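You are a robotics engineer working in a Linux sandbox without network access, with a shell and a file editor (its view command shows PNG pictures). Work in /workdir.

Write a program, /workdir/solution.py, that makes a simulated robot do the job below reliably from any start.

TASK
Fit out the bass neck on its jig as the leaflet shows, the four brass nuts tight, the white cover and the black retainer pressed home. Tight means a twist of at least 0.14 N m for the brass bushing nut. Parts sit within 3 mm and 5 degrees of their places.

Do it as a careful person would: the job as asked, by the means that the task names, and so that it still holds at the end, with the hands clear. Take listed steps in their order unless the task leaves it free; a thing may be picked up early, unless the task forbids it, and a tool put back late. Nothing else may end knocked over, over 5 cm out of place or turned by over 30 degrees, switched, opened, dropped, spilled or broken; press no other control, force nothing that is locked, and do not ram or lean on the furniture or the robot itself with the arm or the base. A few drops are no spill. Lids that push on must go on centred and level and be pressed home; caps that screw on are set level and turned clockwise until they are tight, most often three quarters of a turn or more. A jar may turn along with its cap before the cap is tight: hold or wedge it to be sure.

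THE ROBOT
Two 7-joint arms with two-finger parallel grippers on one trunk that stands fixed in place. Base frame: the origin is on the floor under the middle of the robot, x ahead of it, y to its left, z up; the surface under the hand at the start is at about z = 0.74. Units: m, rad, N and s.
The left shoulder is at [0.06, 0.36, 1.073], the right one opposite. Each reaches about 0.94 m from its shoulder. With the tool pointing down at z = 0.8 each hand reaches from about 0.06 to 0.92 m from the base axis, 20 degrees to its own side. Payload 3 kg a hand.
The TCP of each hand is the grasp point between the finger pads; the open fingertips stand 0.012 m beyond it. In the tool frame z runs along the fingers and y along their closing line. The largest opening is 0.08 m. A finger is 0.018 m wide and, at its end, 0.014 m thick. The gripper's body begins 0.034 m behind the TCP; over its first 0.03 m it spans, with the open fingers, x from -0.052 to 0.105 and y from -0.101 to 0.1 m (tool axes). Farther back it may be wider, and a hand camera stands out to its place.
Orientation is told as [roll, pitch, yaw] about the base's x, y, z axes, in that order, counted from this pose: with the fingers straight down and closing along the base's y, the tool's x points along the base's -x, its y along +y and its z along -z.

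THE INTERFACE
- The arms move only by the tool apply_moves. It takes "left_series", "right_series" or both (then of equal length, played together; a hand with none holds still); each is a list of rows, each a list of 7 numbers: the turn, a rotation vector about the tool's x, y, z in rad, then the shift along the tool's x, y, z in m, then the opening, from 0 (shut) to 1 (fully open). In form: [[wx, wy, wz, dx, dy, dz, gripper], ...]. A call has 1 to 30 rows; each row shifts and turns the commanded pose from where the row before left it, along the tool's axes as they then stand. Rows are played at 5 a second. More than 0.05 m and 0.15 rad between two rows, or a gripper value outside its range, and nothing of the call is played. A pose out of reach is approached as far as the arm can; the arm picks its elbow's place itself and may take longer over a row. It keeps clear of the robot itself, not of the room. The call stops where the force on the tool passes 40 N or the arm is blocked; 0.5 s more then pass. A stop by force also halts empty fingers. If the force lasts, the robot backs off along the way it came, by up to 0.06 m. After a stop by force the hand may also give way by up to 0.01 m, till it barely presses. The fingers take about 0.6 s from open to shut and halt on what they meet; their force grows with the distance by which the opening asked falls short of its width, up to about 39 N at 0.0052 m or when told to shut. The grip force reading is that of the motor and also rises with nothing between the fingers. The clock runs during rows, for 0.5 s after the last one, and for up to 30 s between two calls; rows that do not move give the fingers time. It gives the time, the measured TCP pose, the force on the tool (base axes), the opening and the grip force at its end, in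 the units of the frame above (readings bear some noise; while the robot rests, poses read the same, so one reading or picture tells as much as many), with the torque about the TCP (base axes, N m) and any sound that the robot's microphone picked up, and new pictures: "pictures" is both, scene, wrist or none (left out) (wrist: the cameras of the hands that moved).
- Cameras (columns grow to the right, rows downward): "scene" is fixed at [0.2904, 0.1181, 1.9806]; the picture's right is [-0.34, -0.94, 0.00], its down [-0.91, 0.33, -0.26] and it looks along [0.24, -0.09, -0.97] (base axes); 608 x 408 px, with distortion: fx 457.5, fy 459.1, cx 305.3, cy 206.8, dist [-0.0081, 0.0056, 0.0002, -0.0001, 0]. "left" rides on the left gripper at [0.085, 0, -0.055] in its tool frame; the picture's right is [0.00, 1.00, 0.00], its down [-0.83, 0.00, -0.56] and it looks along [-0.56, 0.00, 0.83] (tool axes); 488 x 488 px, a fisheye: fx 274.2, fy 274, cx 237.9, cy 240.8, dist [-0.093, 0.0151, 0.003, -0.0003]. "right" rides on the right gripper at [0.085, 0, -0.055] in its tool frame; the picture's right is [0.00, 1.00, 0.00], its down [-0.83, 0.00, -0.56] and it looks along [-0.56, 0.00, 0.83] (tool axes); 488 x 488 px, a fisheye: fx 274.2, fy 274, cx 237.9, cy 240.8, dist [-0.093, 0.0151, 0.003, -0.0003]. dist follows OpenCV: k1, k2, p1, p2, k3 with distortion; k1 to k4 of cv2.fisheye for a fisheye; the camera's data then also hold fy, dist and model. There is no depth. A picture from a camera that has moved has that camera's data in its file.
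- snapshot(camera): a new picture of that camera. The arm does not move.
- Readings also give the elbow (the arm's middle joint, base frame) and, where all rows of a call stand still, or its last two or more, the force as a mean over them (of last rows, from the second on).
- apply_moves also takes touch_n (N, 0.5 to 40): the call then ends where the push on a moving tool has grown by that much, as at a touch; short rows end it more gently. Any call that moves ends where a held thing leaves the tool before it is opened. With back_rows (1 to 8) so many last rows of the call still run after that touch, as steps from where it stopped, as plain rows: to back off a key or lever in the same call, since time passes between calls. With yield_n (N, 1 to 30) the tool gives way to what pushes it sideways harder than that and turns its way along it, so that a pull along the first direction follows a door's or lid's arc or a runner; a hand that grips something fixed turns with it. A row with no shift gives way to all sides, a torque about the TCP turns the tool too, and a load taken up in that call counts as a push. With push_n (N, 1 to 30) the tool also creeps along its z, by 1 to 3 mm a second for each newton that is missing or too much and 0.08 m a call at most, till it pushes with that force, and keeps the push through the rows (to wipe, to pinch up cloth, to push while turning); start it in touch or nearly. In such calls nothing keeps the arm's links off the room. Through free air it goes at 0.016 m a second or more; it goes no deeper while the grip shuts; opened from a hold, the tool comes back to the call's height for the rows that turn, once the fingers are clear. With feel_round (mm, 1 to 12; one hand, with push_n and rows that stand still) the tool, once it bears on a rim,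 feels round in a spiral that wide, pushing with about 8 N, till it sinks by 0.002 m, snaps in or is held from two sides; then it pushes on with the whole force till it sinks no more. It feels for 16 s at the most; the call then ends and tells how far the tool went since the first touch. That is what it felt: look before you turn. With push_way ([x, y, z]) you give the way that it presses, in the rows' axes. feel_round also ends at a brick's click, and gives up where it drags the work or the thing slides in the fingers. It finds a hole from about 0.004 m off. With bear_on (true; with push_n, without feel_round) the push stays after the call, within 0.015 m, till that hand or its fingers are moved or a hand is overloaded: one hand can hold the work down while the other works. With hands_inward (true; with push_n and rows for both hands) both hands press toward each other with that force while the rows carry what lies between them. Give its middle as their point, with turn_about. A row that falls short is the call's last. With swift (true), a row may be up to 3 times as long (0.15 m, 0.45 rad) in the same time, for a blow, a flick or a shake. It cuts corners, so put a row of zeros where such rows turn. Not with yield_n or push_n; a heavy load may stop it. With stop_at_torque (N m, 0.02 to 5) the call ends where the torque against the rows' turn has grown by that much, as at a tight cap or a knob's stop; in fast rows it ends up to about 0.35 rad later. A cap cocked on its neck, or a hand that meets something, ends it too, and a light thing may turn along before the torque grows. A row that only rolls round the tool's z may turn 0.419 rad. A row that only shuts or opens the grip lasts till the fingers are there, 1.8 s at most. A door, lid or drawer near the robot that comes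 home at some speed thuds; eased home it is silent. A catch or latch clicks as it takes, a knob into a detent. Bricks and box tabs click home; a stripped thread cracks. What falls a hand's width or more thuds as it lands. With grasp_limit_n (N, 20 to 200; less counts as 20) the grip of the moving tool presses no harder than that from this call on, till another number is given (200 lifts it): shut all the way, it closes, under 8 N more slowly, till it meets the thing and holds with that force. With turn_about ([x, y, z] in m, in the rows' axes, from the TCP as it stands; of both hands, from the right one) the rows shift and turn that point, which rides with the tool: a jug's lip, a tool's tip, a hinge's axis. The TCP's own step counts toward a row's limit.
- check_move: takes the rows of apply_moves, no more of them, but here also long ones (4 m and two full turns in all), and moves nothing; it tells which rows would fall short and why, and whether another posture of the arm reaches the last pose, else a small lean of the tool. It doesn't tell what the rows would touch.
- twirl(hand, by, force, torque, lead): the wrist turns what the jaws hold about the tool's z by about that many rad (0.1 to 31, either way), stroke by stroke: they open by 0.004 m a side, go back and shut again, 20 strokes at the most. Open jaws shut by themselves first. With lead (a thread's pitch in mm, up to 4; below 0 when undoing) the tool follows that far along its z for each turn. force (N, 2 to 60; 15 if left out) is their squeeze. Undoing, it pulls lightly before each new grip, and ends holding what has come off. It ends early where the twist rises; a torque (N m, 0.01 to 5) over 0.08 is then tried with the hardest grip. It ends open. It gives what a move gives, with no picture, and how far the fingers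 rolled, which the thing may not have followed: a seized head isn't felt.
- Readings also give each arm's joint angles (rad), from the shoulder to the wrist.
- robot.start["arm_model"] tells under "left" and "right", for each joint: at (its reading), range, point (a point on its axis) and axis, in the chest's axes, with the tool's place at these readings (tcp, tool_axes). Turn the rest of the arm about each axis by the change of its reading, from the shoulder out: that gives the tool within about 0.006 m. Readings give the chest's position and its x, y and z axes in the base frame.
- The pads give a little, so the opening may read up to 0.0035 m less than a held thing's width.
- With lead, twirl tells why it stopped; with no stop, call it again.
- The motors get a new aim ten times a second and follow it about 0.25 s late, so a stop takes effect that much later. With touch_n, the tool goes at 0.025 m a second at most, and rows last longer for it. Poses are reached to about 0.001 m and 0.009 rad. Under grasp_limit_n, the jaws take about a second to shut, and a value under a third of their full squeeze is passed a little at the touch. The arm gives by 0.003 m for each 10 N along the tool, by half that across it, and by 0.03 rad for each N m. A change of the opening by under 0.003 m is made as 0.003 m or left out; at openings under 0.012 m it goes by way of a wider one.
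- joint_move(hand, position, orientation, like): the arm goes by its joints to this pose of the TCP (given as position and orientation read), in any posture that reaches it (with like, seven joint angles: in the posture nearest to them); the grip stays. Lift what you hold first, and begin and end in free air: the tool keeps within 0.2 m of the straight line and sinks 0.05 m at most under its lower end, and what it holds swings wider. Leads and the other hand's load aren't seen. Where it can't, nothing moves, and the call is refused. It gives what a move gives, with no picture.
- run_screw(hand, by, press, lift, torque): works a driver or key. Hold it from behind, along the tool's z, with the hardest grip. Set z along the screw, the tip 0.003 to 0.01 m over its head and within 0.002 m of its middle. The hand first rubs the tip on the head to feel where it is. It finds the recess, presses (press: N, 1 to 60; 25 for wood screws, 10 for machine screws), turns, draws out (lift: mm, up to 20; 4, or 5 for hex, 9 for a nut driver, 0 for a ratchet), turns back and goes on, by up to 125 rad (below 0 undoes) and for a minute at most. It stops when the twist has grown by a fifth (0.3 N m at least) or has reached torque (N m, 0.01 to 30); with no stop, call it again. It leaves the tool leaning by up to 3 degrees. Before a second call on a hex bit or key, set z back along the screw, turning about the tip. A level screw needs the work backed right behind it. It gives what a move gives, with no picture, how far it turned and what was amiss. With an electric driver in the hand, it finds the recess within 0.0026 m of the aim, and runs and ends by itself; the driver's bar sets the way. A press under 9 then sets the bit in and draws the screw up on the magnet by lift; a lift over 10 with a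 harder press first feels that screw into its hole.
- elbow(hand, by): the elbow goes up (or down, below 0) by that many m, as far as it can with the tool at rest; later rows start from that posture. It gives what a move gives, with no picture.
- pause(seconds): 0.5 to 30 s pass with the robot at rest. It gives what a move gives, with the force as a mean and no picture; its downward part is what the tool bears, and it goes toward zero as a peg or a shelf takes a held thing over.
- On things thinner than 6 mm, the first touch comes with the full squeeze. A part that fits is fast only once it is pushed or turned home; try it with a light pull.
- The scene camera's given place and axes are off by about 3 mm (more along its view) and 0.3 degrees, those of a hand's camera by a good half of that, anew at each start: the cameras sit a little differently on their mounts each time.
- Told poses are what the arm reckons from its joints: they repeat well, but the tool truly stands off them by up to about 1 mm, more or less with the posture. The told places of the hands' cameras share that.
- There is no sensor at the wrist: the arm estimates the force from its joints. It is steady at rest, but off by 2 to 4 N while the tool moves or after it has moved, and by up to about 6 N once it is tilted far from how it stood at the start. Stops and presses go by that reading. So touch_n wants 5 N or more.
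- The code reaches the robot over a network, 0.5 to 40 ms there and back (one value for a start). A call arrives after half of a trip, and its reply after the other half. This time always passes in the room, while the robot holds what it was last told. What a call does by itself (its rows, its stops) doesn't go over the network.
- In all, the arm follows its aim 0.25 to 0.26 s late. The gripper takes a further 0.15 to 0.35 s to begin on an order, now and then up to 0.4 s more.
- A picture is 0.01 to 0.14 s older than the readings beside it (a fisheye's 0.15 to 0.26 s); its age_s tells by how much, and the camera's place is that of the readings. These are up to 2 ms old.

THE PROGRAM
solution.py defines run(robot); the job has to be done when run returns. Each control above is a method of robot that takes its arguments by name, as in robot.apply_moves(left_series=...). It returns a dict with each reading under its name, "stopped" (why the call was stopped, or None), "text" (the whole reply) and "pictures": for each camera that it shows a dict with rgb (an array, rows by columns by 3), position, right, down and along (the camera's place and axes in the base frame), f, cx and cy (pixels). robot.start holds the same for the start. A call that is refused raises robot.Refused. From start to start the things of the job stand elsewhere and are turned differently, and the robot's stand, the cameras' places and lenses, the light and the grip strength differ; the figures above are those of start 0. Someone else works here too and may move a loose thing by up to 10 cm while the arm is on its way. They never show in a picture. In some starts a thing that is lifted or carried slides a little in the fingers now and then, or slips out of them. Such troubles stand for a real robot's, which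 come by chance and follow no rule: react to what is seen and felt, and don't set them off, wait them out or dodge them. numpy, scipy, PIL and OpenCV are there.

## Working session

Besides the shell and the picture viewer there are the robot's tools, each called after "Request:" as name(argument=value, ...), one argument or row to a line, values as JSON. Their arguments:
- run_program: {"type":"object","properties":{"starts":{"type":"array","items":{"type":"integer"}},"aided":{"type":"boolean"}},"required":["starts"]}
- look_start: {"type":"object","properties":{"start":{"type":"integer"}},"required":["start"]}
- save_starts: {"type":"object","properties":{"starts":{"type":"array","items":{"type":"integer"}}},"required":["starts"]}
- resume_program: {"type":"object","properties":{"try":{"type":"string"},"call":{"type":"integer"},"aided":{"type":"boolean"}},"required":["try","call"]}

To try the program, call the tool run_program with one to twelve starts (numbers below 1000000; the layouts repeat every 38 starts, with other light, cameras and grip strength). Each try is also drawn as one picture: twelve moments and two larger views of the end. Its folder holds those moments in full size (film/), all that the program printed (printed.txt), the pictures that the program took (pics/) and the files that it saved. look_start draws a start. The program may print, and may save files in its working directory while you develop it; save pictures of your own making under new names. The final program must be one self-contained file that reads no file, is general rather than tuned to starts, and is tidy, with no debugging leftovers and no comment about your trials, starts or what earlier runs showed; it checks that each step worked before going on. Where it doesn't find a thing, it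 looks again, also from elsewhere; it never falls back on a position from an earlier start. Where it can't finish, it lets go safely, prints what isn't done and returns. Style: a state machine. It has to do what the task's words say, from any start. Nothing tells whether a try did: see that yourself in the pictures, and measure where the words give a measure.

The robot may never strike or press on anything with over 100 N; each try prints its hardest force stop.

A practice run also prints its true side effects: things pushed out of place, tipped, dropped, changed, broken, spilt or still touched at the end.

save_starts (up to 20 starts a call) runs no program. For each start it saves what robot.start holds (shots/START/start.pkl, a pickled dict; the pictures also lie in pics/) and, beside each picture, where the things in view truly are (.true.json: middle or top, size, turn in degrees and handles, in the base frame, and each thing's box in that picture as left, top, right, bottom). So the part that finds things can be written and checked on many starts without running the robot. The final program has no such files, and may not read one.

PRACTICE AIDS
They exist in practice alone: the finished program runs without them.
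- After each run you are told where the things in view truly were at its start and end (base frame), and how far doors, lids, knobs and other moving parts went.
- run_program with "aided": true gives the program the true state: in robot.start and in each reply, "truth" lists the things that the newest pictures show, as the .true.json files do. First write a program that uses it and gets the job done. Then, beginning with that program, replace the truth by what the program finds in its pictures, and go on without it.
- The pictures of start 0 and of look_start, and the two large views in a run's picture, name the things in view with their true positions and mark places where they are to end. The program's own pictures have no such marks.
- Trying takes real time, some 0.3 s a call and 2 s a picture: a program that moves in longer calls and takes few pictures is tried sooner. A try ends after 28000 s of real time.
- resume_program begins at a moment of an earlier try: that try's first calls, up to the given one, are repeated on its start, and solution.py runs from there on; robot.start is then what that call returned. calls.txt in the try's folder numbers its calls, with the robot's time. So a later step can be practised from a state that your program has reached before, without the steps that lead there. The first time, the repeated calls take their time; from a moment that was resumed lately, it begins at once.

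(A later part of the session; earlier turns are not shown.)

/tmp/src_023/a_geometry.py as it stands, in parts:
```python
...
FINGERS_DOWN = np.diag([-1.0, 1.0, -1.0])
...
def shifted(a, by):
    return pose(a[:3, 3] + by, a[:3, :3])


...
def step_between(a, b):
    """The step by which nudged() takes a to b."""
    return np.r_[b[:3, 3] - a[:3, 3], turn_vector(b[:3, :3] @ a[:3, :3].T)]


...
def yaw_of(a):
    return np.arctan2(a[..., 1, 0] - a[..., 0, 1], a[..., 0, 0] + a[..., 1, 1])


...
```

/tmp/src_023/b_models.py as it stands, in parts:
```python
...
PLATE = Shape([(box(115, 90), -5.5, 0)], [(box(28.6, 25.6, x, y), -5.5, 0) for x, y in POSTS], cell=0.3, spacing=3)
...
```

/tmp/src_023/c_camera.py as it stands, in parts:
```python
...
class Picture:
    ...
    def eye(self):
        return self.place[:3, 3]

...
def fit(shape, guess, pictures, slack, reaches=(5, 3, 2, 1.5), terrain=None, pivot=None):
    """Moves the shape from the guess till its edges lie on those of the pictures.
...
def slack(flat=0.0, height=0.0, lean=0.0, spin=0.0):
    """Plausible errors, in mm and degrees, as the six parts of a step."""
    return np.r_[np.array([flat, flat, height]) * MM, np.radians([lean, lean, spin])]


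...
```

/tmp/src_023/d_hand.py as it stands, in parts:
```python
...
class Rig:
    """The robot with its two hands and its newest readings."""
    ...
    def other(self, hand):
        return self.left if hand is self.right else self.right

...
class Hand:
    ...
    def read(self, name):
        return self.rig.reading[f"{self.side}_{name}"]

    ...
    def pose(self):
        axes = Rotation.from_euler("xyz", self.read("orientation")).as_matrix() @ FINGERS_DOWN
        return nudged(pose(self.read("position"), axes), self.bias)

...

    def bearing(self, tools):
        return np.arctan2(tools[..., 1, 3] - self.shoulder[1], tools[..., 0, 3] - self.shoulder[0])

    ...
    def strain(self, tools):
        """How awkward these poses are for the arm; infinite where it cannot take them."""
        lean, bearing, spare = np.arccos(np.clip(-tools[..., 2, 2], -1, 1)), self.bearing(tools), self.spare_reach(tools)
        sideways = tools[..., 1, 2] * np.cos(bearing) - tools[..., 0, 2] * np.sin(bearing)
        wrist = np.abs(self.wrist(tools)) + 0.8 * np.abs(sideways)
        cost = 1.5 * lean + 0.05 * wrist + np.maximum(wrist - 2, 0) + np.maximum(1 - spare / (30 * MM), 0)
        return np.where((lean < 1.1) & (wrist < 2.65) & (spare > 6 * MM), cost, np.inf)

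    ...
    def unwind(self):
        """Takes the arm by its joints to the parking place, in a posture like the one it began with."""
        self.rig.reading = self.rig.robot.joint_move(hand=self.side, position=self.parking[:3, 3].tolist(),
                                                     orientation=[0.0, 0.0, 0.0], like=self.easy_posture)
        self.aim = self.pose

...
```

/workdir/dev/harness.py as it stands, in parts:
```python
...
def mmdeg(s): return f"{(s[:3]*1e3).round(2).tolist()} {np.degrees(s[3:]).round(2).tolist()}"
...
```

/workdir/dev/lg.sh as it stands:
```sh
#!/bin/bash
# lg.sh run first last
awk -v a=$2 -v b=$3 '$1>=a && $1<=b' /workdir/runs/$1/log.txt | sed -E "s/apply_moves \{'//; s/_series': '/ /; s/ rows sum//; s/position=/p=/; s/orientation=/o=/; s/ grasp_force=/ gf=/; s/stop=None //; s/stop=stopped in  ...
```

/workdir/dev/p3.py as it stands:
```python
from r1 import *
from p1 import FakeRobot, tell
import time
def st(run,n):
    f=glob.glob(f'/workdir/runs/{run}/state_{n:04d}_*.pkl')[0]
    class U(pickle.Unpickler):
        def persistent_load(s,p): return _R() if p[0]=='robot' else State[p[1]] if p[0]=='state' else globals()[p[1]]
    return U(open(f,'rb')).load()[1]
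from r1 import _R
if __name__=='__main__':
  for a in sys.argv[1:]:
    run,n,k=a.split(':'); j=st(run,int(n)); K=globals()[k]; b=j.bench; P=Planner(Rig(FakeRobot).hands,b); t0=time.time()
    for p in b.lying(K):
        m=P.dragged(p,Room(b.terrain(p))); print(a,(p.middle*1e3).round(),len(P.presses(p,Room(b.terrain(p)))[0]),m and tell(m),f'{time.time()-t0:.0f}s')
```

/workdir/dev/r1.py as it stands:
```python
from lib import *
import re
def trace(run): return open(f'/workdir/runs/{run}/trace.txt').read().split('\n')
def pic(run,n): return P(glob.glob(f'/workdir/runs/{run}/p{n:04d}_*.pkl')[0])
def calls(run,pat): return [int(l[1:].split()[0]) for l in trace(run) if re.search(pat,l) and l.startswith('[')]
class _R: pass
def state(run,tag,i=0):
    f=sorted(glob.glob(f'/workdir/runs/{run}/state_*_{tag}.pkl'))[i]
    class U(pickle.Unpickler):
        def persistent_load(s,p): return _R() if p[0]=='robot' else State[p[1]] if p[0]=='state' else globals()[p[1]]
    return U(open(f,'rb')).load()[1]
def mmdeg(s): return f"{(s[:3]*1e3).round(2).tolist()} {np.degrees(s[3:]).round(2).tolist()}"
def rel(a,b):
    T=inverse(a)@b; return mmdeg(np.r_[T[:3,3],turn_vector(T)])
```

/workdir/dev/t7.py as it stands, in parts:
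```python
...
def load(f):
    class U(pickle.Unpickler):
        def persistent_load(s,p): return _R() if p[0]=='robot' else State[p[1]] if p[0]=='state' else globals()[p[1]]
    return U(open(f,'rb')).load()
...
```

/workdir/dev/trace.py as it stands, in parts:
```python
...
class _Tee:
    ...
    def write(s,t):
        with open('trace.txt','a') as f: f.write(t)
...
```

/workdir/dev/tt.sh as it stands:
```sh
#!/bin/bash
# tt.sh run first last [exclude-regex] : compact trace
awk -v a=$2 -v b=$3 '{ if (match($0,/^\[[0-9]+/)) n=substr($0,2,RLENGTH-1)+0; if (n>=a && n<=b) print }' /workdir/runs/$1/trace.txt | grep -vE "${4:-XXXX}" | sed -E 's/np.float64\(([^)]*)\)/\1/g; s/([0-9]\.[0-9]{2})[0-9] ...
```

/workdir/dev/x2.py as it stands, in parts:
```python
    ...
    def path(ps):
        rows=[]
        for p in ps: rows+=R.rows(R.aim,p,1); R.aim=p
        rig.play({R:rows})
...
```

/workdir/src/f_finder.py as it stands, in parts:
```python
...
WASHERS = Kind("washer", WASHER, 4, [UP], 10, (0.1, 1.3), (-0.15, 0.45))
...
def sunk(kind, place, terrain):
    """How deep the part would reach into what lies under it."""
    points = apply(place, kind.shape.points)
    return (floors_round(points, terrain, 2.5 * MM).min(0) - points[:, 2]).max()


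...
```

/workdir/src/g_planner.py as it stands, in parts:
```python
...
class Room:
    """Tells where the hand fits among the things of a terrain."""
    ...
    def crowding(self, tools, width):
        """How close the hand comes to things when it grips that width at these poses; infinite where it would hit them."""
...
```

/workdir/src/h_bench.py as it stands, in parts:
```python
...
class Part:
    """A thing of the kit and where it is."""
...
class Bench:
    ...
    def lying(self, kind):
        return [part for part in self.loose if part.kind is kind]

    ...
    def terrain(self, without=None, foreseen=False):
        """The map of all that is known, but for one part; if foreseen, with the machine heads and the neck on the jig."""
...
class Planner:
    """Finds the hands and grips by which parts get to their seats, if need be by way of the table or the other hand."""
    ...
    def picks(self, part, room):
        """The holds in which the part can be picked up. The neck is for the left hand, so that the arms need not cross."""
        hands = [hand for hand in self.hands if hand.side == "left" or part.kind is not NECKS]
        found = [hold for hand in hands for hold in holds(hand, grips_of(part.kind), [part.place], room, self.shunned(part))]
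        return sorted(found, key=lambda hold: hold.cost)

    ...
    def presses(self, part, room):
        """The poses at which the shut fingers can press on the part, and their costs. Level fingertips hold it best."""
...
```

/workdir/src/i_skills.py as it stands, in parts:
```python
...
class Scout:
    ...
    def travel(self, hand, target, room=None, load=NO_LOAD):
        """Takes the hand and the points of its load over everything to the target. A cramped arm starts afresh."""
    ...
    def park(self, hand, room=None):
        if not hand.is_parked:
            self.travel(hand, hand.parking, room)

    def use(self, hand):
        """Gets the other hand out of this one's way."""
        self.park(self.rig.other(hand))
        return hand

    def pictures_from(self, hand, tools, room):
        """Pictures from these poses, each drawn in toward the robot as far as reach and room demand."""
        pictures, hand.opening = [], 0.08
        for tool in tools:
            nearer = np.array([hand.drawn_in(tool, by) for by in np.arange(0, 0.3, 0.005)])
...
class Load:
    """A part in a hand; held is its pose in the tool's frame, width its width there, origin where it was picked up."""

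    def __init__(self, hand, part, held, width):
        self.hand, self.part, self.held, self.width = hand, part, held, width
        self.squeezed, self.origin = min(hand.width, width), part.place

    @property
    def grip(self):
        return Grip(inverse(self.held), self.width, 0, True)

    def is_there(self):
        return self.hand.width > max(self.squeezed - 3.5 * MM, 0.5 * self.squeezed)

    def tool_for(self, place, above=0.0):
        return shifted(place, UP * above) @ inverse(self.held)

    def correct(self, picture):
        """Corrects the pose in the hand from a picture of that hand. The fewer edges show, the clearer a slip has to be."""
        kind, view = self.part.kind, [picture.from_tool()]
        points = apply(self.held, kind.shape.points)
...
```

```bash
cd /workdir && dev/tt.sh 023_start20 251 412 'STATE|found|examine|search' 160 | grep -E "insert|seen_in|inhand|sure|anchor|neck end" | head -30; cat > dev/c1.py <<'E'
from p3 import *
import re,json
for d in sorted(glob.glob('/workdir/runs/02[0-9]_start*')):
    run=os.path.basename(d); fs=sorted(glob.glob(d+'/state_*_CLEAR.pkl'))
    if not fs: continue
    j=st(run,int(os.path.basename(fs[0])[6:10])); b=j.bench; r=j.fitter.rig
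    T=[t for f in sorted(glob.glob(d+'/p00[0-3]*.pkl')) for t in pickle.load(open(f,'rb'))['truth'] or []]
    e=np.median([p.middle-min(T,key=lambda t:np.linalg.norm(p.middle-t['centre']))['centre'] for p in b.loose],0)*1e3 if T else np.zeros(3)
    ins=[eval(m) for m in re.findall(r'MOVE machine head.*seat right>right.*\n(?:.*\n){1,5}?.*insert True off (\[[^]]*\])',open(d+'/trace.txt').read())]
    print(run,'err',e.round(1)[:2],'mountR',rel(np.eye(4),r.right.mount),'L',rel(np.eye(4),r.left.mount),'offL',(r.left.offset*1e3).round(1)[:2],'ins',np.mean(ins,0).round(1)[:2] if ins else None)
E
cd dev; python3 c1.py | sed 's/, / /g'
```

```text
[253] sure MH [0.36 2.02 -0.02] [0 0 -2.24] s=0.39 n=246
[259] inhand [-0.2 0.2 -0] [0.2 0.8 0.5] s=0.54/0.54 n=160 0.0128
[265] insert True off [-0.82 -1.69 -0.68] [-0.57 -0.19 -0.04]
[268] seen_in MH 1/1 True s=0.64 n=211 tones [0.34 0.14 0.04] off [-0.5 -1.2 -1.1] TRUE [0.711 -0.11 0.797] -90.0 0
[270] sure MH [-3.01 0.78 -0.01] [0 -0 -1.11] s=0.61 n=243
[276] inhand [-0.5 0.3 -0] [0.7 0.3 0.2] s=0.62/0.62 n=177 0.013
[285] insert True off [-0.26 -1.89 -1] [-0.32 0.05 -0.44]
[288] seen_in MH 1/1 True s=0.62 n=211 tones [0.43 0.13 0.03] off [0.1 1.8 -0.9] TRUE [0.619 -0.11 0.797] 90.0 0
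[290] sure MH [-1.67 -0.97 -0.01] [0 -0 2.81] s=0.34 n=180
[296] inhand [-0.9 1.2 -0.1] [-0.7 0.3 -2.5] s=0.62/0.62 n=86 0.013
[300] insert True off [-1.11 -0.79 -0.39] [0.13 -0.11 0.15]
[303] seen_in MH 1/1 True s=0.55 n=162 tones [0.47 0.12 0.03] off [-1 -0.5 -0.5] TRUE [0.712 -0.045 0.797] -91.0 0
[305] sure MH [-0.87 0.57 0.34] [1.68 0.96 -0.07] s=0.40 n=249
[311] inhand [-0.4 -0.2 1.9] [-4.9 -0.5 1.5] s=0.60/0.47 n=121 SLID 0.0128
[322] sure MH [-3.4 2.03 -0.02] [-0 0 -0.27] s=0.57 n=250
[328] inhand [-0.4 0.3 0.5] [0.5 -0.7 -0] s=0.55/0.55 n=178 0.0128
[333] insert True off [0.19 -0.6 -0.46] [-0.12 -0.11 -0.02]
[336] seen_in MH 1/1 True s=0.60 n=218 tones [0.49 0.13 0.03] off [0.3 0.6 -1] TRUE [0.618 -0.044 0.797] 90.0 0
[342] seen_in MH 3/3 True s=0.58 n=662 tones [0.41 0.13 0.03] off [-0.3 -1.4 -1.3] TRUE [0.711 -0.11 0.797] -90.0 0
[342] seen_in MH 3/3 False s=0.46 n=738 tones [0.36 0.13 0.03] off [-5.6 4.6 7] 
[346] seen_in MH 2/2 False s=0.40 n=484 tones [0.29 0.13 0.03] off [-5.1 5.2 5.8] 
[354] seen_in MH 3/3 False s=0.45 n=732 tones [0.39 0.14 0.04] off [-4.5 4.6 6.5] 
[361] sure MH [1.72 2.3 0.1] [3.53 -3.62 -0.47] s=0.32 n=223
[367] inhand [0.1 -0.3 -0.4] [-0 0.2 -0.6] s=0.60/0.60 n=167 0.0131
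[371] insert True off [-0.22 -1.08 -0.88] [0.67 -0.3 0.85]
[374] seen_in MH 1/1 True s=0.65 n=215 tones [0.53 0.13 0.03] off [0.8 1.5 -0.9] TRUE [0.618 -0.11 0.797] 91.0 0
[380] seen_in MH 3/3 True s=0.59 n=662 tones [0.4 0.12 0.03] off [-0.4 -1.3 -1.5] TRUE [0.711 -0.11 0.797] -90.0 0
[380] seen_in MH 3/3 True s=0.56 n=659 tones [0.29 0.13 0.03] off [0.2 1.4 -1.4] TRUE [0.618 -0.11 0.797] 91.0 0
[380] seen_in MH 3/3 True s=0.60 n=657 tones [0.41 0.12 0.04] off [-0.2 -1.3 -1.3] TRUE [0.712 -0.045 0.797] -91.0 0
[380] seen_in MH 3/3 True s=0.61 n=670 tones [0.29 0.13 0.03] off [-0.1 0.7 -1] TRUE [0.618 -0.044 0.797] 90.0 0
020_start10 err [0.1 1. ] mountR [0.63 -0.27 -1.59] [-0.04 -0.01 0.03] L [-0.83 0.19 0.79] [-0.03 0.03 0.0] offL [-0.1  0.8] ins [ 0.1 -0.2]
020_start2 err [-0.3  0.5] mountR [-0.49 -0.01 3.1] [-0.08 -0.01 -0.0] L [-1.1 -0.2 1.02] [-0.05 0.06 0.0] offL [-0.2  0.1] ins [-0.3 -0.3]
020_start20 err [-1.1  1.9] mountR [-1.22 0.89 -0.12] [0.01 -0.02 -0.0] L [0.25 0.25 -1.74] [-0.08 0.1 -0.04] offL [-1.2  1.7] ins [-0.3 -0.3]
020_start24 err [-0.2 -3.3] mountR [-1.41 -2.28 -3.69] [0.0 -0.01 -0.03] L [-0.72 1.27 -0.57] [-0.05 -0.02 -0.01] offL [-2.7 -2.9] ins [1.3 0.4]
021_start12 err [-0.4 -0.6] mountR [-0.54 0.57 -4.9] [-0.04 0.05 0.05] L [0.33 0.79 -1.27] [-0.06 0.08 0.01] offL [-0.2 -0.6] ins [-0.1 -0.6]
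021_start19 err [-0.3 -0. ] mountR [0.29 1.01 -4.01] [-0.01 0.01 -0.02] L [0.57 1.34 4.17] [-0.04 0.04 0.05] offL [0.4 0.5] ins [-0.3  0.1]
021_start24 err [0.3 0.1] mountR [1.41 0.56 -2.43] [-0.07 0.04 0.02] L [-0.55 1.09 -0.68] [-0.06 -0.03 -0.01] offL [ 0.8 -0.2] ins [-0.  -0.2]
021_start9 err [0.4 0.4] mountR [0.03 0.05 -2.3] [-0.03 0.01 -0.0] L [0.49 -0.08 -1.19] [-0.12 0.07 0.02] offL [ 0.4 -0. ] ins [ 0.1 -0.3]
022_start15 err [0.6 0.7] mountR [-0.94 -1.1 -2.57] [-0.03 0.02 0.02] L [-0.22 0.78 2.86] [-0.1 0.06 0.01] offL [-0.1  1.2] ins [-0.1 -0.3]
022_start18 err [ 0.2 -0.5] mountR [-0.71 0.52 -3.41] [-0.07 -0.01 -0.02] L [1.24 -1.34 4.03] [-0.03 0.04 0.01] offL [0.5 0. ] ins [0.1 0.2]
022_start31 err [-0.2 -0.7] mountR [-1.25 1.86 1.95] [-0.03 -0.04 -0.05] L [0.96 -0.16 2.33] [-0.06 0.11 0.01] offL [-1.2 -1.3] ins [ 0.1 -0.2]
022_start33 err [ 0.1 -1.1] mountR [0.34 0.75 -0.46] [-0.01 -0.02 0.0] L [0.42 1.59 -2.03] [-0.09 -0.0 -0.02] offL [-0.  -0.6] ins [ 0.8 -1.7]
023_start1 err [ 0.1 -0.8] mountR [0.87 -0.34 -1.39] [-0.07 0.02 -0.04] L [1.3 1.57 -0.22] [-0.07 0.01 -0.01] offL [-0.1 -0.7] ins [-0.   0.1]
023_start20 err [-1.2  2. ] mountR [-1.26 0.93 -0.15] [0.02 -0.01 -0.0] L [0.33 0.18 -1.64] [-0.07 0.07 -0.0] offL [-1.2  1.7] ins [-0.4 -1.2]
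023_start25 err [-0.  -1.2] mountR [0.91 2.02 1.35] [-0.03 0.0 -0.0] L [-0.08 -1.09 -1.06] [-0.07 -0.04 0.02] offL [-0.5 -1.6] ins [-0.5 -0. ]
023_start3 err [-0.6 -0.6] mountR [0.39 0.21 2.31] [-0.03 0.0 -0.01] L [-1.52 0.92 1.73] [-0.01 0.05 0.01] offL [-0.3 -0.3] ins [-0.3 -0.5]
```

```bash
cd /workdir/dev && cat > c2.py <<'E'
from p3 import *
run=sys.argv[1]; last=int(sys.argv[2]); fs=sorted(glob.glob(f'/workdir/runs/{run}/state_*_CLEAR.pkl')); j=st(run,int(os.path.basename(fs[0])[6:10])); b=j.bench; r=j.fitter.rig
for f in sorted(glob.glob(f'/workdir/runs/{run}/p0*.pkl')):
    n=int(os.path.basename(f)[1:5])
    if n>last: break
    h=r.left if 'left' in f else r.right; p=P(f,h.mount)
    d=np.linalg.norm(p.eye-b.jig[:3,3])
    if d>.24: continue
    s=fit(PLATE,b.jig,[p],slack(3,3,.05,.3),(4,3,2,1.5,1.5))
    if s.count<100 or s.support<.45: continue
    print(n,h.side[0],f'd{d*1e3:.0f} yaw {math.degrees(yaw_of(p.tool[:3,:3]@FINGERS_DOWN)):.0f} lean {math.degrees(math.acos(min(1,-p.tool[2,2]))):.0f}',mmdeg(step_between(b.jig,s.place)),f'{s.support:.2f} {s.count}',(p.tool[:3,3]*1e3).round())
E
python3 c2.py 023_start20 300 | sed 's/, / /g'; grep -h " sure " ../runs/02[0-3]*/trace.txt | python3 -c "
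import sys,re,numpy as np
d=[np.linalg.norm(eval(re.search(r'sure [a-z ]+(\[[^]]*\])',l).group(1))) for l in sys.stdin]
print(len(d),np.percentile(d,[50,75,90,95,98,99]).round(1))"
```

```text
6 l d181 yaw 0 lean 17 [1.13 -1.78 0.2] [0.0 -0.01 0.14] 0.68 383 [655. -60. 861.]
8 l d152 yaw -90 lean 11 [1.16 -1.58 0.2] [0.01 -0.0 0.1] 0.74 394 [660. -89. 843.]
10 l d171 yaw -149 lean 0 [1.21 -1.69 -0.24] [0.0 0.0 0.11] 0.84 391 [669. -69. 862.]
12 l d152 yaw 69 lean 12 [1.04 -1.48 0.02] [-0.0 -0.0 0.12] 0.80 371 [666. -60. 843.]
14 l d154 yaw -0 lean 6 [1.34 -1.76 -0.17] [-0.0 0.02 0.04] 0.75 376 [654. -75. 844.]
17 r d171 yaw -0 lean 17 [0.25 -0.05 0.07] [-0.0 -0.0 0.02] 0.72 412 [676. -75. 861.]
19 r d150 yaw 90 lean 11 [-0.06 0.13 -0.13] [0.0 -0.0 -0.03] 0.78 388 [660. -61. 843.]
21 r d168 yaw 149 lean 0 [0.15 -0.16 0.16] [0.01 0.0 0.06] 0.84 391 [669. -80. 861.]
23 r d150 yaw -69 lean 12 [-0.16 -0.07 0.01] [0.0 0.0 -0.03] 0.75 371 [665. -88. 842.]
25 r d152 yaw -0 lean 6 [-0.12 0.16 -0.28] [0.0 0.0 -0.02] 0.73 376 [654. -75. 843.]
39 r d149 yaw 150 lean 6 [-0.08 -0.63 -0.03] [0.01 0.0 -0.04] 0.82 386 [ 569. -117.  835.]
41 r d209 yaw 30 lean 6 [0.14 -0.22 0.12] [0.0 -0.01 0.02] 0.81 396 [ 582. -116.  835.]
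43 r d149 yaw 30 lean 6 [-0.1 0.33 -0.31] [0.0 0.0 0.02] 0.83 387 [ 770. -108.  835.]
45 r d215 yaw 150 lean 6 [0.08 0.31 0.33] [0.01 0.01 0.11] 0.87 362 [ 757. -107.  835.]
53 r d144 yaw -30 lean 6 [0.49 -0.04 0.0] [0.01 0.0 0.02] 0.83 345 [ 676. -187.  822.]
55 r d210 yaw 90 lean 6 [0.12 -0.24 0.27] [0.01 -0.01 0.02] 0.85 343 [ 670. -176.  822.]
58 r d71 yaw 30 lean 11 [-0.41 0.36 0.03] [0.01 0.0 -0.05] 0.73 209 [742. -30. 808.]
65 r d67 yaw 29 lean 11 [-0.44 0.39 -0.18] [0.0 -0.0 -0.02] 0.72 163 [764. -40. 801.]
67 r d167 yaw 120 lean 6 [-0.18 0.12 0.13] [0.01 0.0 0.11] 0.83 292 [753. -36. 814.]
69 r d150 yaw -60 lean 6 [0.09 0.03 -0.07] [-0.01 0.0 -0.08] 0.81 373 [761. -49. 814.]
71 r d214 yaw 18 lean 0 [0.37 0.02 0.21] [0.0 -0.0 0.04] 0.87 255 [ 699. -239.  807.]
90 r d217 yaw 65 lean 0 [0.13 -0.51 0.07] [0.01 -0.0 -0.05] 0.84 211 [ 565. -142.  814.]
103 r d194 yaw -180 lean 6 [-0.01 -0.1 -0.23] [0.0 0.0 -0.02] 0.81 387 [ 597. -152.  890.]
105 r d230 yaw -60 lean 6 [0.09 -0.22 -0.42] [-0.0 -0.0 0.05] 0.82 390 [ 559. -130.  890.]
107 r d195 yaw -30 lean 6 [0.17 -0.31 0.05] [-0.0 0.0 0.04] 0.82 340 [ 582. -126.  835.]
109 r d171 yaw 120 lean 6 [0.16 -0.28 0.3] [0.02 -0.01 -0.03] 0.84 368 [ 571. -115.  835.]
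112 r d98 yaw 1 lean 0 [0.0 0.19 0.13] [-0.0 -0.0 -0.02] 0.77 327 [ 743. -101.  814.]
159 r d184 yaw 0 lean 6 [-0.36 -0.14 0.21] [0.01 -0.01 0.07] 0.78 322 [591. -97. 814.]
161 r d139 yaw 120 lean 6 [-0.15 -0.61 0.37] [0.02 -0.0 -0.03] 0.82 347 [580. -91. 815.]
165 r d205 yaw -30 lean 6 [0.56 0.14 -0.01] [0.0 -0.0 0.08] 0.81 321 [ 742. -213.  890.]
169 r d198 yaw 180 lean 6 [-0.19 -0.64 -0.31] [-0.0 -0.0 -0.0] 0.79 387 [560.   5. 891.]
177 r d220 yaw -30 lean 6 [0.05 -0.2 0.16] [-0.01 -0.0 -0.03] 0.77 400 [737.  15. 890.]
179 r d151 yaw 60 lean 12 [-0.35 0.37 -0.11] [-0.0 -0.0 0.02] 0.82 360 [732. -50. 877.]
259 r d166 yaw 75 lean 0 [-0.18 -0.92 -1.1] [-0.0 0.0 -0.06] 0.70 338 [ 689. -107.  841.]
268 r d169 yaw 75 lean 0 [-0.17 -0.74 -1.13] [0.0 -0.0 -0.08] 0.70 347 [ 687. -110.  843.]
276 r d174 yaw 45 lean 0 [-0.14 -1.11 -1.36] [0.0 -0.0 -0.03] 0.62 338 [ 640. -108.  842.]
288 r d176 yaw 45 lean 0 [0.08 -1.08 -1.3] [0.0 -0.0 -0.06] 0.64 341 [ 640. -110.  843.]
290 r d210 yaw 79 lean 0 [-0.05 -1.2 -0.75] [0.0 -0.01 -0.07] 0.66 239 [ 564. -142.  814.]
296 r d133 yaw 15 lean 0 [-0.24 -0.95 -1.29] [0.0 -0.01 -0.11] 0.62 393 [689. -43. 841.]
339 [0.6 1.  2.  2.5 3.3 4. ]
```

```bash
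cd /workdir && grep -n UNWIND runs/023_start20/trace.txt | head; for n in 25 112 179 200 215 235 250 259 276 296; do dev/lg.sh 023_start20 $n $n 400 | sed -E 's/\[0[^p]*p=/p=/; s/ F=.*j=/ j=/' | cut -c1-170; done; cd dev;  python3 c2.py 023_start20 380 | sed 's/, / /g' | awk '$1>179' | cut -c1-100
```

```text
25 t=56.4 right 1 p=[0.6549 -0.0752 0.8443] o=[0.0 -0.101 -0.003] j=[0.363 0.602 0.093 1.855 -0.168 0.602 0.574] :: 
112 t=261.9 right 1 p=[0.7431 -0.1007 0.8147] o=[-0.002 -0.004 0.014] j=[0.145 0.913 0.288 1.384 -0.3 0.885 0.503] :: 
179 t=433.3 right 1 p=[0.7325 -0.05 0.8774] o=[0.0 -0.201 1.045] j=[-0.241 0.981 0.862 1.492 -0.752 0.859 -0.264] :: 
200 t=490.8 left 1 p=[0.535 0.4168 0.8899] o=[0.002 0.101 1.574] j=[0.469 0.14 -0.593 2.452 0.314 0.609 1.192] :: 
215 t=526.2 left 3 p=[0.6024 0.4649 0.8579] o=[-0.003 0.103 -1.569] j=[0.264 0.382 -0.428 2.225 0.099 0.559 -1.789] :: 
235 t=569.6 right 3 p=[0.4397 -0.3967 0.8461] o=[0.003 -0.173 0.777] j=[-1.663 0.171 1.452 2.847 -0.12 0.185 -0.88] :: 
250 t=610.6 pause {'seconds': 0.5} -> p=[0.4661 -0.3725 0.8185] o=[-0.003 0.099 0.523] j=[-1.796 -0.613 1.95 2.571 0.953 0.667 -1.189] :: 
259 t=622.4 right 1 p=[0.6891 -0.1076 0.8413] o=[-0.005 0.005 1.302] j=[-2.066 -0.92 2.299 1.642 0.801 0.958 -1.36] :: 
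276 t=649.7 right 1 p=[0.6409 -0.1083 0.8424] o=[0.004 -0.002 0.789] j=[-1.885 -0.887 2.182 1.833 0.913 0.939 -0.92] :: 
296 t=680.2 right 1 p=[0.6896 -0.0432 0.8413] o=[-0.004 0.002 0.262] j=[-1.957 -1.089 2.155 1.487 0.969 1.107 -0.269] :: 
259 r d166 yaw 75 lean 0 [-0.18 -0.92 -1.1] [-0.0 0.0 -0.06] 0.70 338 [ 689. -107.  841.]
268 r d169 yaw 75 lean 0 [-0.17 -0.74 -1.13] [0.0 -0.0 -0.08] 0.70 347 [ 687. -110.  843.]
276 r d174 yaw 45 lean 0 [-0.14 -1.11 -1.36] [0.0 -0.0 -0.03] 0.62 338 [ 640. -108.  842.]
288 r d176 yaw 45 lean 0 [0.08 -1.08 -1.3] [0.0 -0.0 -0.06] 0.64 341 [ 640. -110.  843.]
290 r d210 yaw 79 lean 0 [-0.05 -1.2 -0.75] [0.0 -0.01 -0.07] 0.66 239 [ 564. -142.  814.]
296 r d133 yaw 15 lean 0 [-0.24 -0.95 -1.29] [0.0 -0.01 -0.11] 0.62 393 [689. -43. 841.]
303 r d137 yaw 13 lean 1 [-0.19 -0.77 -1.0] [0.0 -0.0 -0.14] 0.55 393 [687. -43. 843.]
328 r d162 yaw 15 lean 0 [0.14 -1.17 -1.02] [-0.0 0.0 -0.08] 0.48 360 [640. -44. 843.]
336 r d162 yaw 15 lean 1 [0.22 -1.36 -1.1] [0.0 -0.0 -0.05] 0.52 363 [639. -43. 842.]
338 r d180 yaw 30 lean 6 [0.02 -0.78 2.75] [0.0 -0.0 -0.24] 0.50 393 [667. -74. 876.]
340 r d181 yaw 150 lean 6 [0.18 -0.95 2.81] [0.01 0.0 0.11] 0.48 393 [661. -74. 876.]
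342 r d181 yaw -60 lean 6 [0.42 -1.39 -1.7] [-0.0 0.0 0.13] 0.48 387 [665. -77. 876.]
344 r d153 yaw -30 lean 6 [0.33 -1.28 -1.12] [-0.0 0.0 -0.01] 0.50 377 [ 646. -112.  838.]
346 r d158 yaw 120 lean 6 [-0.02 0.33 -1.4] [-0.0 0.0 -0.08] 0.52 360 [ 636. -101.  838.]
350 r d218 yaw 120 lean 6 [0.02 -0.8 -1.29] [0.0 -0.0 -0.06] 0.61 386 [ 652. -130.  891.]
352 r d222 yaw 0 lean 6 [0.28 -1.46 -1.4] [-0.0 0.0 -0.14] 0.54 390 [ 613. -107.  890.]
354 r d192 yaw -150 lean 6 [-0.36 -0.87 -1.29] [-0.0 0.01 -0.1] 0.53 394 [663. -95. 890.]
356 r d165 yaw 180 lean 6 [-0.46 -1.33 -1.25] [0.01 -0.0 -0.12] 0.55 374 [ 613. -108.  871.]
358 r d202 yaw 60 lean 6 [0.0 -1.73 -0.5] [-0.01 -0.01 -0.12] 0.46 407 [ 625. -102.  872.]
361 r d175 yaw 30 lean 11 [0.19 -1.16 -1.37] [0.0 -0.0 -0.06] 0.51 306 [ 647. -108.  844.]
367 r d170 yaw 30 lean 5 [0.04 -1.1 -1.1] [-0.0 0.0 0.04] 0.53 335 [ 640. -107.  840.]
374 r d173 yaw 30 lean 6 [0.08 -0.96 -1.13] [0.0 0.0 -0.1] 0.57 339 [ 638. -110.  842.]
376 r d181 yaw 30 lean 6 [-0.25 -0.99 2.71] [0.0 -0.0 -0.07] 0.51 393 [666. -75. 876.]
378 r d181 yaw 150 lean 6 [-0.23 -0.89 -0.53] [-0.01 0.0 -0.16] 0.49 393 [662. -74. 876.]
380 r d180 yaw -60 lean 6 [0.27 -1.2 -1.64] [-0.0 0.0 -0.06] 0.47 387 [665. -78. 876.]
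```

```bash
cd /workdir && cat > dev/c3.py <<'E'
import glob,re,os,numpy as np,sys
for d in sorted(glob.glob('/workdir/runs/'+(sys.argv[1] if len(sys.argv)>1 else '02[0-9]')+'_start*')):
    out=os.path.basename(d)
    for side in ('right','left'):
        J=np.array([eval(re.search(r'joint angles=(\[[^]]*\])',l).group(1)) for l in open(d+'/log.txt') if side+'_series' in l[:60] and 'joint angles=' in l])
        a=np.abs(J[:,2]); out+=f"  {side[0]} n={len(J)} |j3| med {np.median(a):.2f} p90 {np.percentile(a,90):.2f} max {a.max():.2f} >1.3: {(a>1.3).mean():.2f}"
    print(out,open(d+'/trace.txt').read().count('UNWIND'))
E
python3 dev/c3.py
```

```text
020_start10  r n=603 |j3| med 0.26 p90 0.48 max 0.64 >1.3: 0.00  l n=73 |j3| med 0.23 p90 0.38 max 0.59 >1.3: 0.00 0
020_start2  r n=580 |j3| med 0.26 p90 0.59 max 0.76 >1.3: 0.00  l n=57 |j3| med 0.54 p90 0.78 max 0.81 >1.3: 0.00 0
020_start20  r n=485 |j3| med 0.29 p90 0.62 max 0.86 >1.3: 0.00  l n=12 |j3| med 0.14 p90 0.41 max 0.56 >1.3: 0.00 0
020_start24  r n=625 |j3| med 0.30 p90 0.60 max 2.50 >1.3: 0.02  l n=699 |j3| med 0.30 p90 1.97 max 2.38 >1.3: 0.16 3
021_start12  r n=639 |j3| med 0.28 p90 0.63 max 0.88 >1.3: 0.00  l n=56 |j3| med 0.32 p90 0.58 max 0.75 >1.3: 0.00 0
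021_start19  r n=695 |j3| med 0.25 p90 0.50 max 0.67 >1.3: 0.00  l n=60 |j3| med 0.21 p90 0.37 max 0.68 >1.3: 0.00 0
021_start24  r n=745 |j3| med 0.15 p90 0.41 max 0.76 >1.3: 0.00  l n=19 |j3| med 0.09 p90 0.46 max 0.70 >1.3: 0.00 0
021_start9  r n=659 |j3| med 0.46 p90 0.85 max 0.97 >1.3: 0.00  l n=34 |j3| med 0.50 p90 0.56 max 0.81 >1.3: 0.00 0
022_start15  r n=1080 |j3| med 0.35 p90 0.77 max 2.27 >1.3: 0.02  l n=163 |j3| med 0.41 p90 0.73 max 2.19 >1.3: 0.01 1
022_start18  r n=590 |j3| med 0.20 p90 0.52 max 1.79 >1.3: 0.01  l n=118 |j3| med 0.46 p90 0.86 max 2.50 >1.3: 0.06 0
022_start31  r n=586 |j3| med 0.17 p90 0.52 max 1.76 >1.3: 0.01  l n=245 |j3| med 0.46 p90 0.92 max 2.52 >1.3: 0.06 0
022_start33  r n=208 |j3| med 0.31 p90 2.00 max 2.38 >1.3: 0.14  l n=378 |j3| med 0.37 p90 1.77 max 2.51 >1.3: 0.12 2
023_start1  r n=678 |j3| med 0.35 p90 0.78 max 2.47 >1.3: 0.04  l n=157 |j3| med 0.36 p90 0.64 max 1.02 >1.3: 0.00 0
023_start20  r n=689 |j3| med 2.05 p90 2.28 max 2.54 >1.3: 0.72  l n=359 |j3| med 0.20 p90 0.47 max 0.78 >1.3: 0.00 0
023_start25  r n=333 |j3| med 0.29 p90 0.82 max 2.50 >1.3: 0.04  l n=273 |j3| med 0.74 p90 1.93 max 2.52 >1.3: 0.14 2
023_start3  r n=970 |j3| med 0.38 p90 0.68 max 1.07 >1.3: 0.00  l n=58 |j3| med 0.34 p90 0.47 max 0.71 >1.3: 0.00 0
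```

```bash
cd /workdir && python3 - <<'E'
def sub(f,a,b):
    s=open(f).read(); assert s.count(a)==1,(f,a,s.count(a)); open(f,'w').write(s.replace(a,b))
D,I='src/d_hand.py','src/i_skills.py'
sub(D,'''    def bearing(self, tools):''','''    @property
    def is_wound_up(self):
        """Whether the upper arm has turned far from its usual posture, for which the camera was set right."""
        return abs(self.read("joint angles")[2]) > 1.4

    def bearing(self, tools):''')
sub(D,'''        self.rig.reading = self.rig.robot.joint_move(hand=self.side, position=self.parking[:3, 3].tolist(),
                                                     orientation=[0.0, 0.0, 0.0], like=self.easy_posture)
''','''        with contextlib.suppress(self.rig.robot.Refused):
            self.rig.reading = self.rig.robot.joint_move(hand=self.side, position=self.parking[:3, 3].tolist(),
                                                         orientation=[0.0, 0.0, 0.0], like=self.easy_posture)
''')
sub(I,'''            self.travel(hand, hand.parking, room)

    def use(self, hand):
        """Gets the other hand out of this one's way."""
        self.park(self.rig.other(hand))
        return hand
''','''            self.travel(hand, hand.parking, room)
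        if hand.is_wound_up:
            hand.unwind()

    def use(self, hand):
        """Gets the other hand out of this one's way, and this one into its usual posture."""
        self.park(self.rig.other(hand))
        if hand.is_wound_up:
            self.park(hand)
        return hand
''')
E
cd dev; cat > p4.py <<'E'
from p3 import *
j=st('023_start1',352); b=j.bench; part=b.lying(WASHERS)[0]; room=Room(b.terrain(part)); P=Planner(Rig(FakeRobot).hands,b)
tools,tolls=P.presses(part,room)
print([(round(math.degrees(yaw_of(t[:3,:3]@FINGERS_DOWN))),round(math.degrees(math.acos(-t[2,2])))) for t in tools],[h.strain(tools).round(1) for h in P.hands])
for angle in (0,180):
    way=np.array([math.cos(math.radians(angle)),math.sin(math.radians(angle)),0])
    for step in range(0,21,2):
        shift=step*.008*way; place=shifted(part.place,shift); moved=pose(shift)@tools
        print(angle,step,np.isfinite(room.crowding(moved,0)).astype(int),[np.isfinite(h.strain(moved)).astype(int) for h in P.hands],round(sunk(WASHERS,place,room.terrain)*1e3,1),len(P.picks(Part(WASHERS,place),room)))
E
python3 p4.py
```

```text
[(90, 25), (-105, 38), (-90, 25), (-90, 38), (-75, 25)] [array([0.7, inf, inf, inf, inf]), array([inf, 1.6, 1.2, inf, inf])]
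0 0 [1 1 1 1 1] [array([1, 0, 0, 0, 0]), array([0, 1, 1, 0, 0])] 0.0 0
0 2 [1 1 1 0 1] [array([1, 0, 0, 0, 0]), array([0, 0, 0, 0, 0])] 0.0 0
0 4 [0 1 0 0 0] [array([1, 0, 0, 0, 0]), array([0, 0, 0, 0, 0])] 0.0 0
0 6 [0 0 0 0 0] [array([1, 0, 0, 0, 0]), array([0, 0, 0, 0, 0])] 0.0 0
0 8 [0 0 0 0 0] [array([1, 0, 0, 0, 0]), array([0, 0, 0, 0, 0])] 0.0 0
0 10 [0 0 0 0 0] [array([1, 0, 0, 0, 0]), array([0, 0, 0, 0, 0])] 0.0 0
0 12 [0 0 0 0 0] [array([1, 0, 0, 0, 0]), array([0, 0, 0, 0, 0])] 0.0 0
0 14 [0 0 0 0 0] [array([1, 0, 0, 0, 0]), array([0, 0, 0, 0, 0])] 10.0 0
0 16 [0 0 0 0 0] [array([0, 0, 0, 0, 0]), array([0, 0, 0, 0, 0])] 50.0 0
0 18 [0 0 0 0 0] [array([0, 0, 0, 0, 0]), array([0, 0, 0, 0, 0])] 90.0 0
0 20 [0 0 0 0 0] [array([0, 0, 0, 0, 0]), array([0, 0, 0, 0, 0])] 130.0 0
180 0 [1 1 1 1 1] [array([1, 0, 0, 0, 0]), array([0, 1, 1, 0, 0])] 0.0 0
180 2 [1 1 1 1 0] [array([1, 0, 0, 0, 0]), array([0, 1, 1, 0, 1])] 0.0 0
180 4 [1 1 1 1 0] [array([1, 0, 0, 0, 0]), array([0, 1, 1, 0, 1])] 0.0 0
180 6 [1 1 1 1 0] [array([1, 0, 0, 0, 0]), array([0, 1, 1, 1, 1])] 0.0 0
180 8 [1 1 1 1 0] [array([1, 0, 0, 0, 0]), array([0, 1, 1, 1, 1])] 0.0 0
180 10 [1 1 1 1 0] [array([1, 0, 0, 0, 0]), array([0, 1, 1, 1, 1])] 0.0 0
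180 12 [1 1 1 1 0] [array([1, 0, 0, 0, 0]), array([0, 1, 1, 1, 1])] 0.0 0
180 14 [0 0 0 0 0] [array([1, 0, 0, 0, 0]), array([0, 1, 1, 1, 1])] 0.0 6
180 16 [0 0 0 0 0] [array([1, 0, 0, 0, 0]), array([0, 1, 1, 1, 1])] 0.0 0
180 18 [0 0 0 0 0] [array([1, 0, 0, 0, 0]), array([0, 1, 1, 1, 1])] 0.0 11
180 20 [1 1 1 1 1] [array([1, 0, 0, 0, 0]), array([0, 1, 1, 1, 1])] 0.0 66
```

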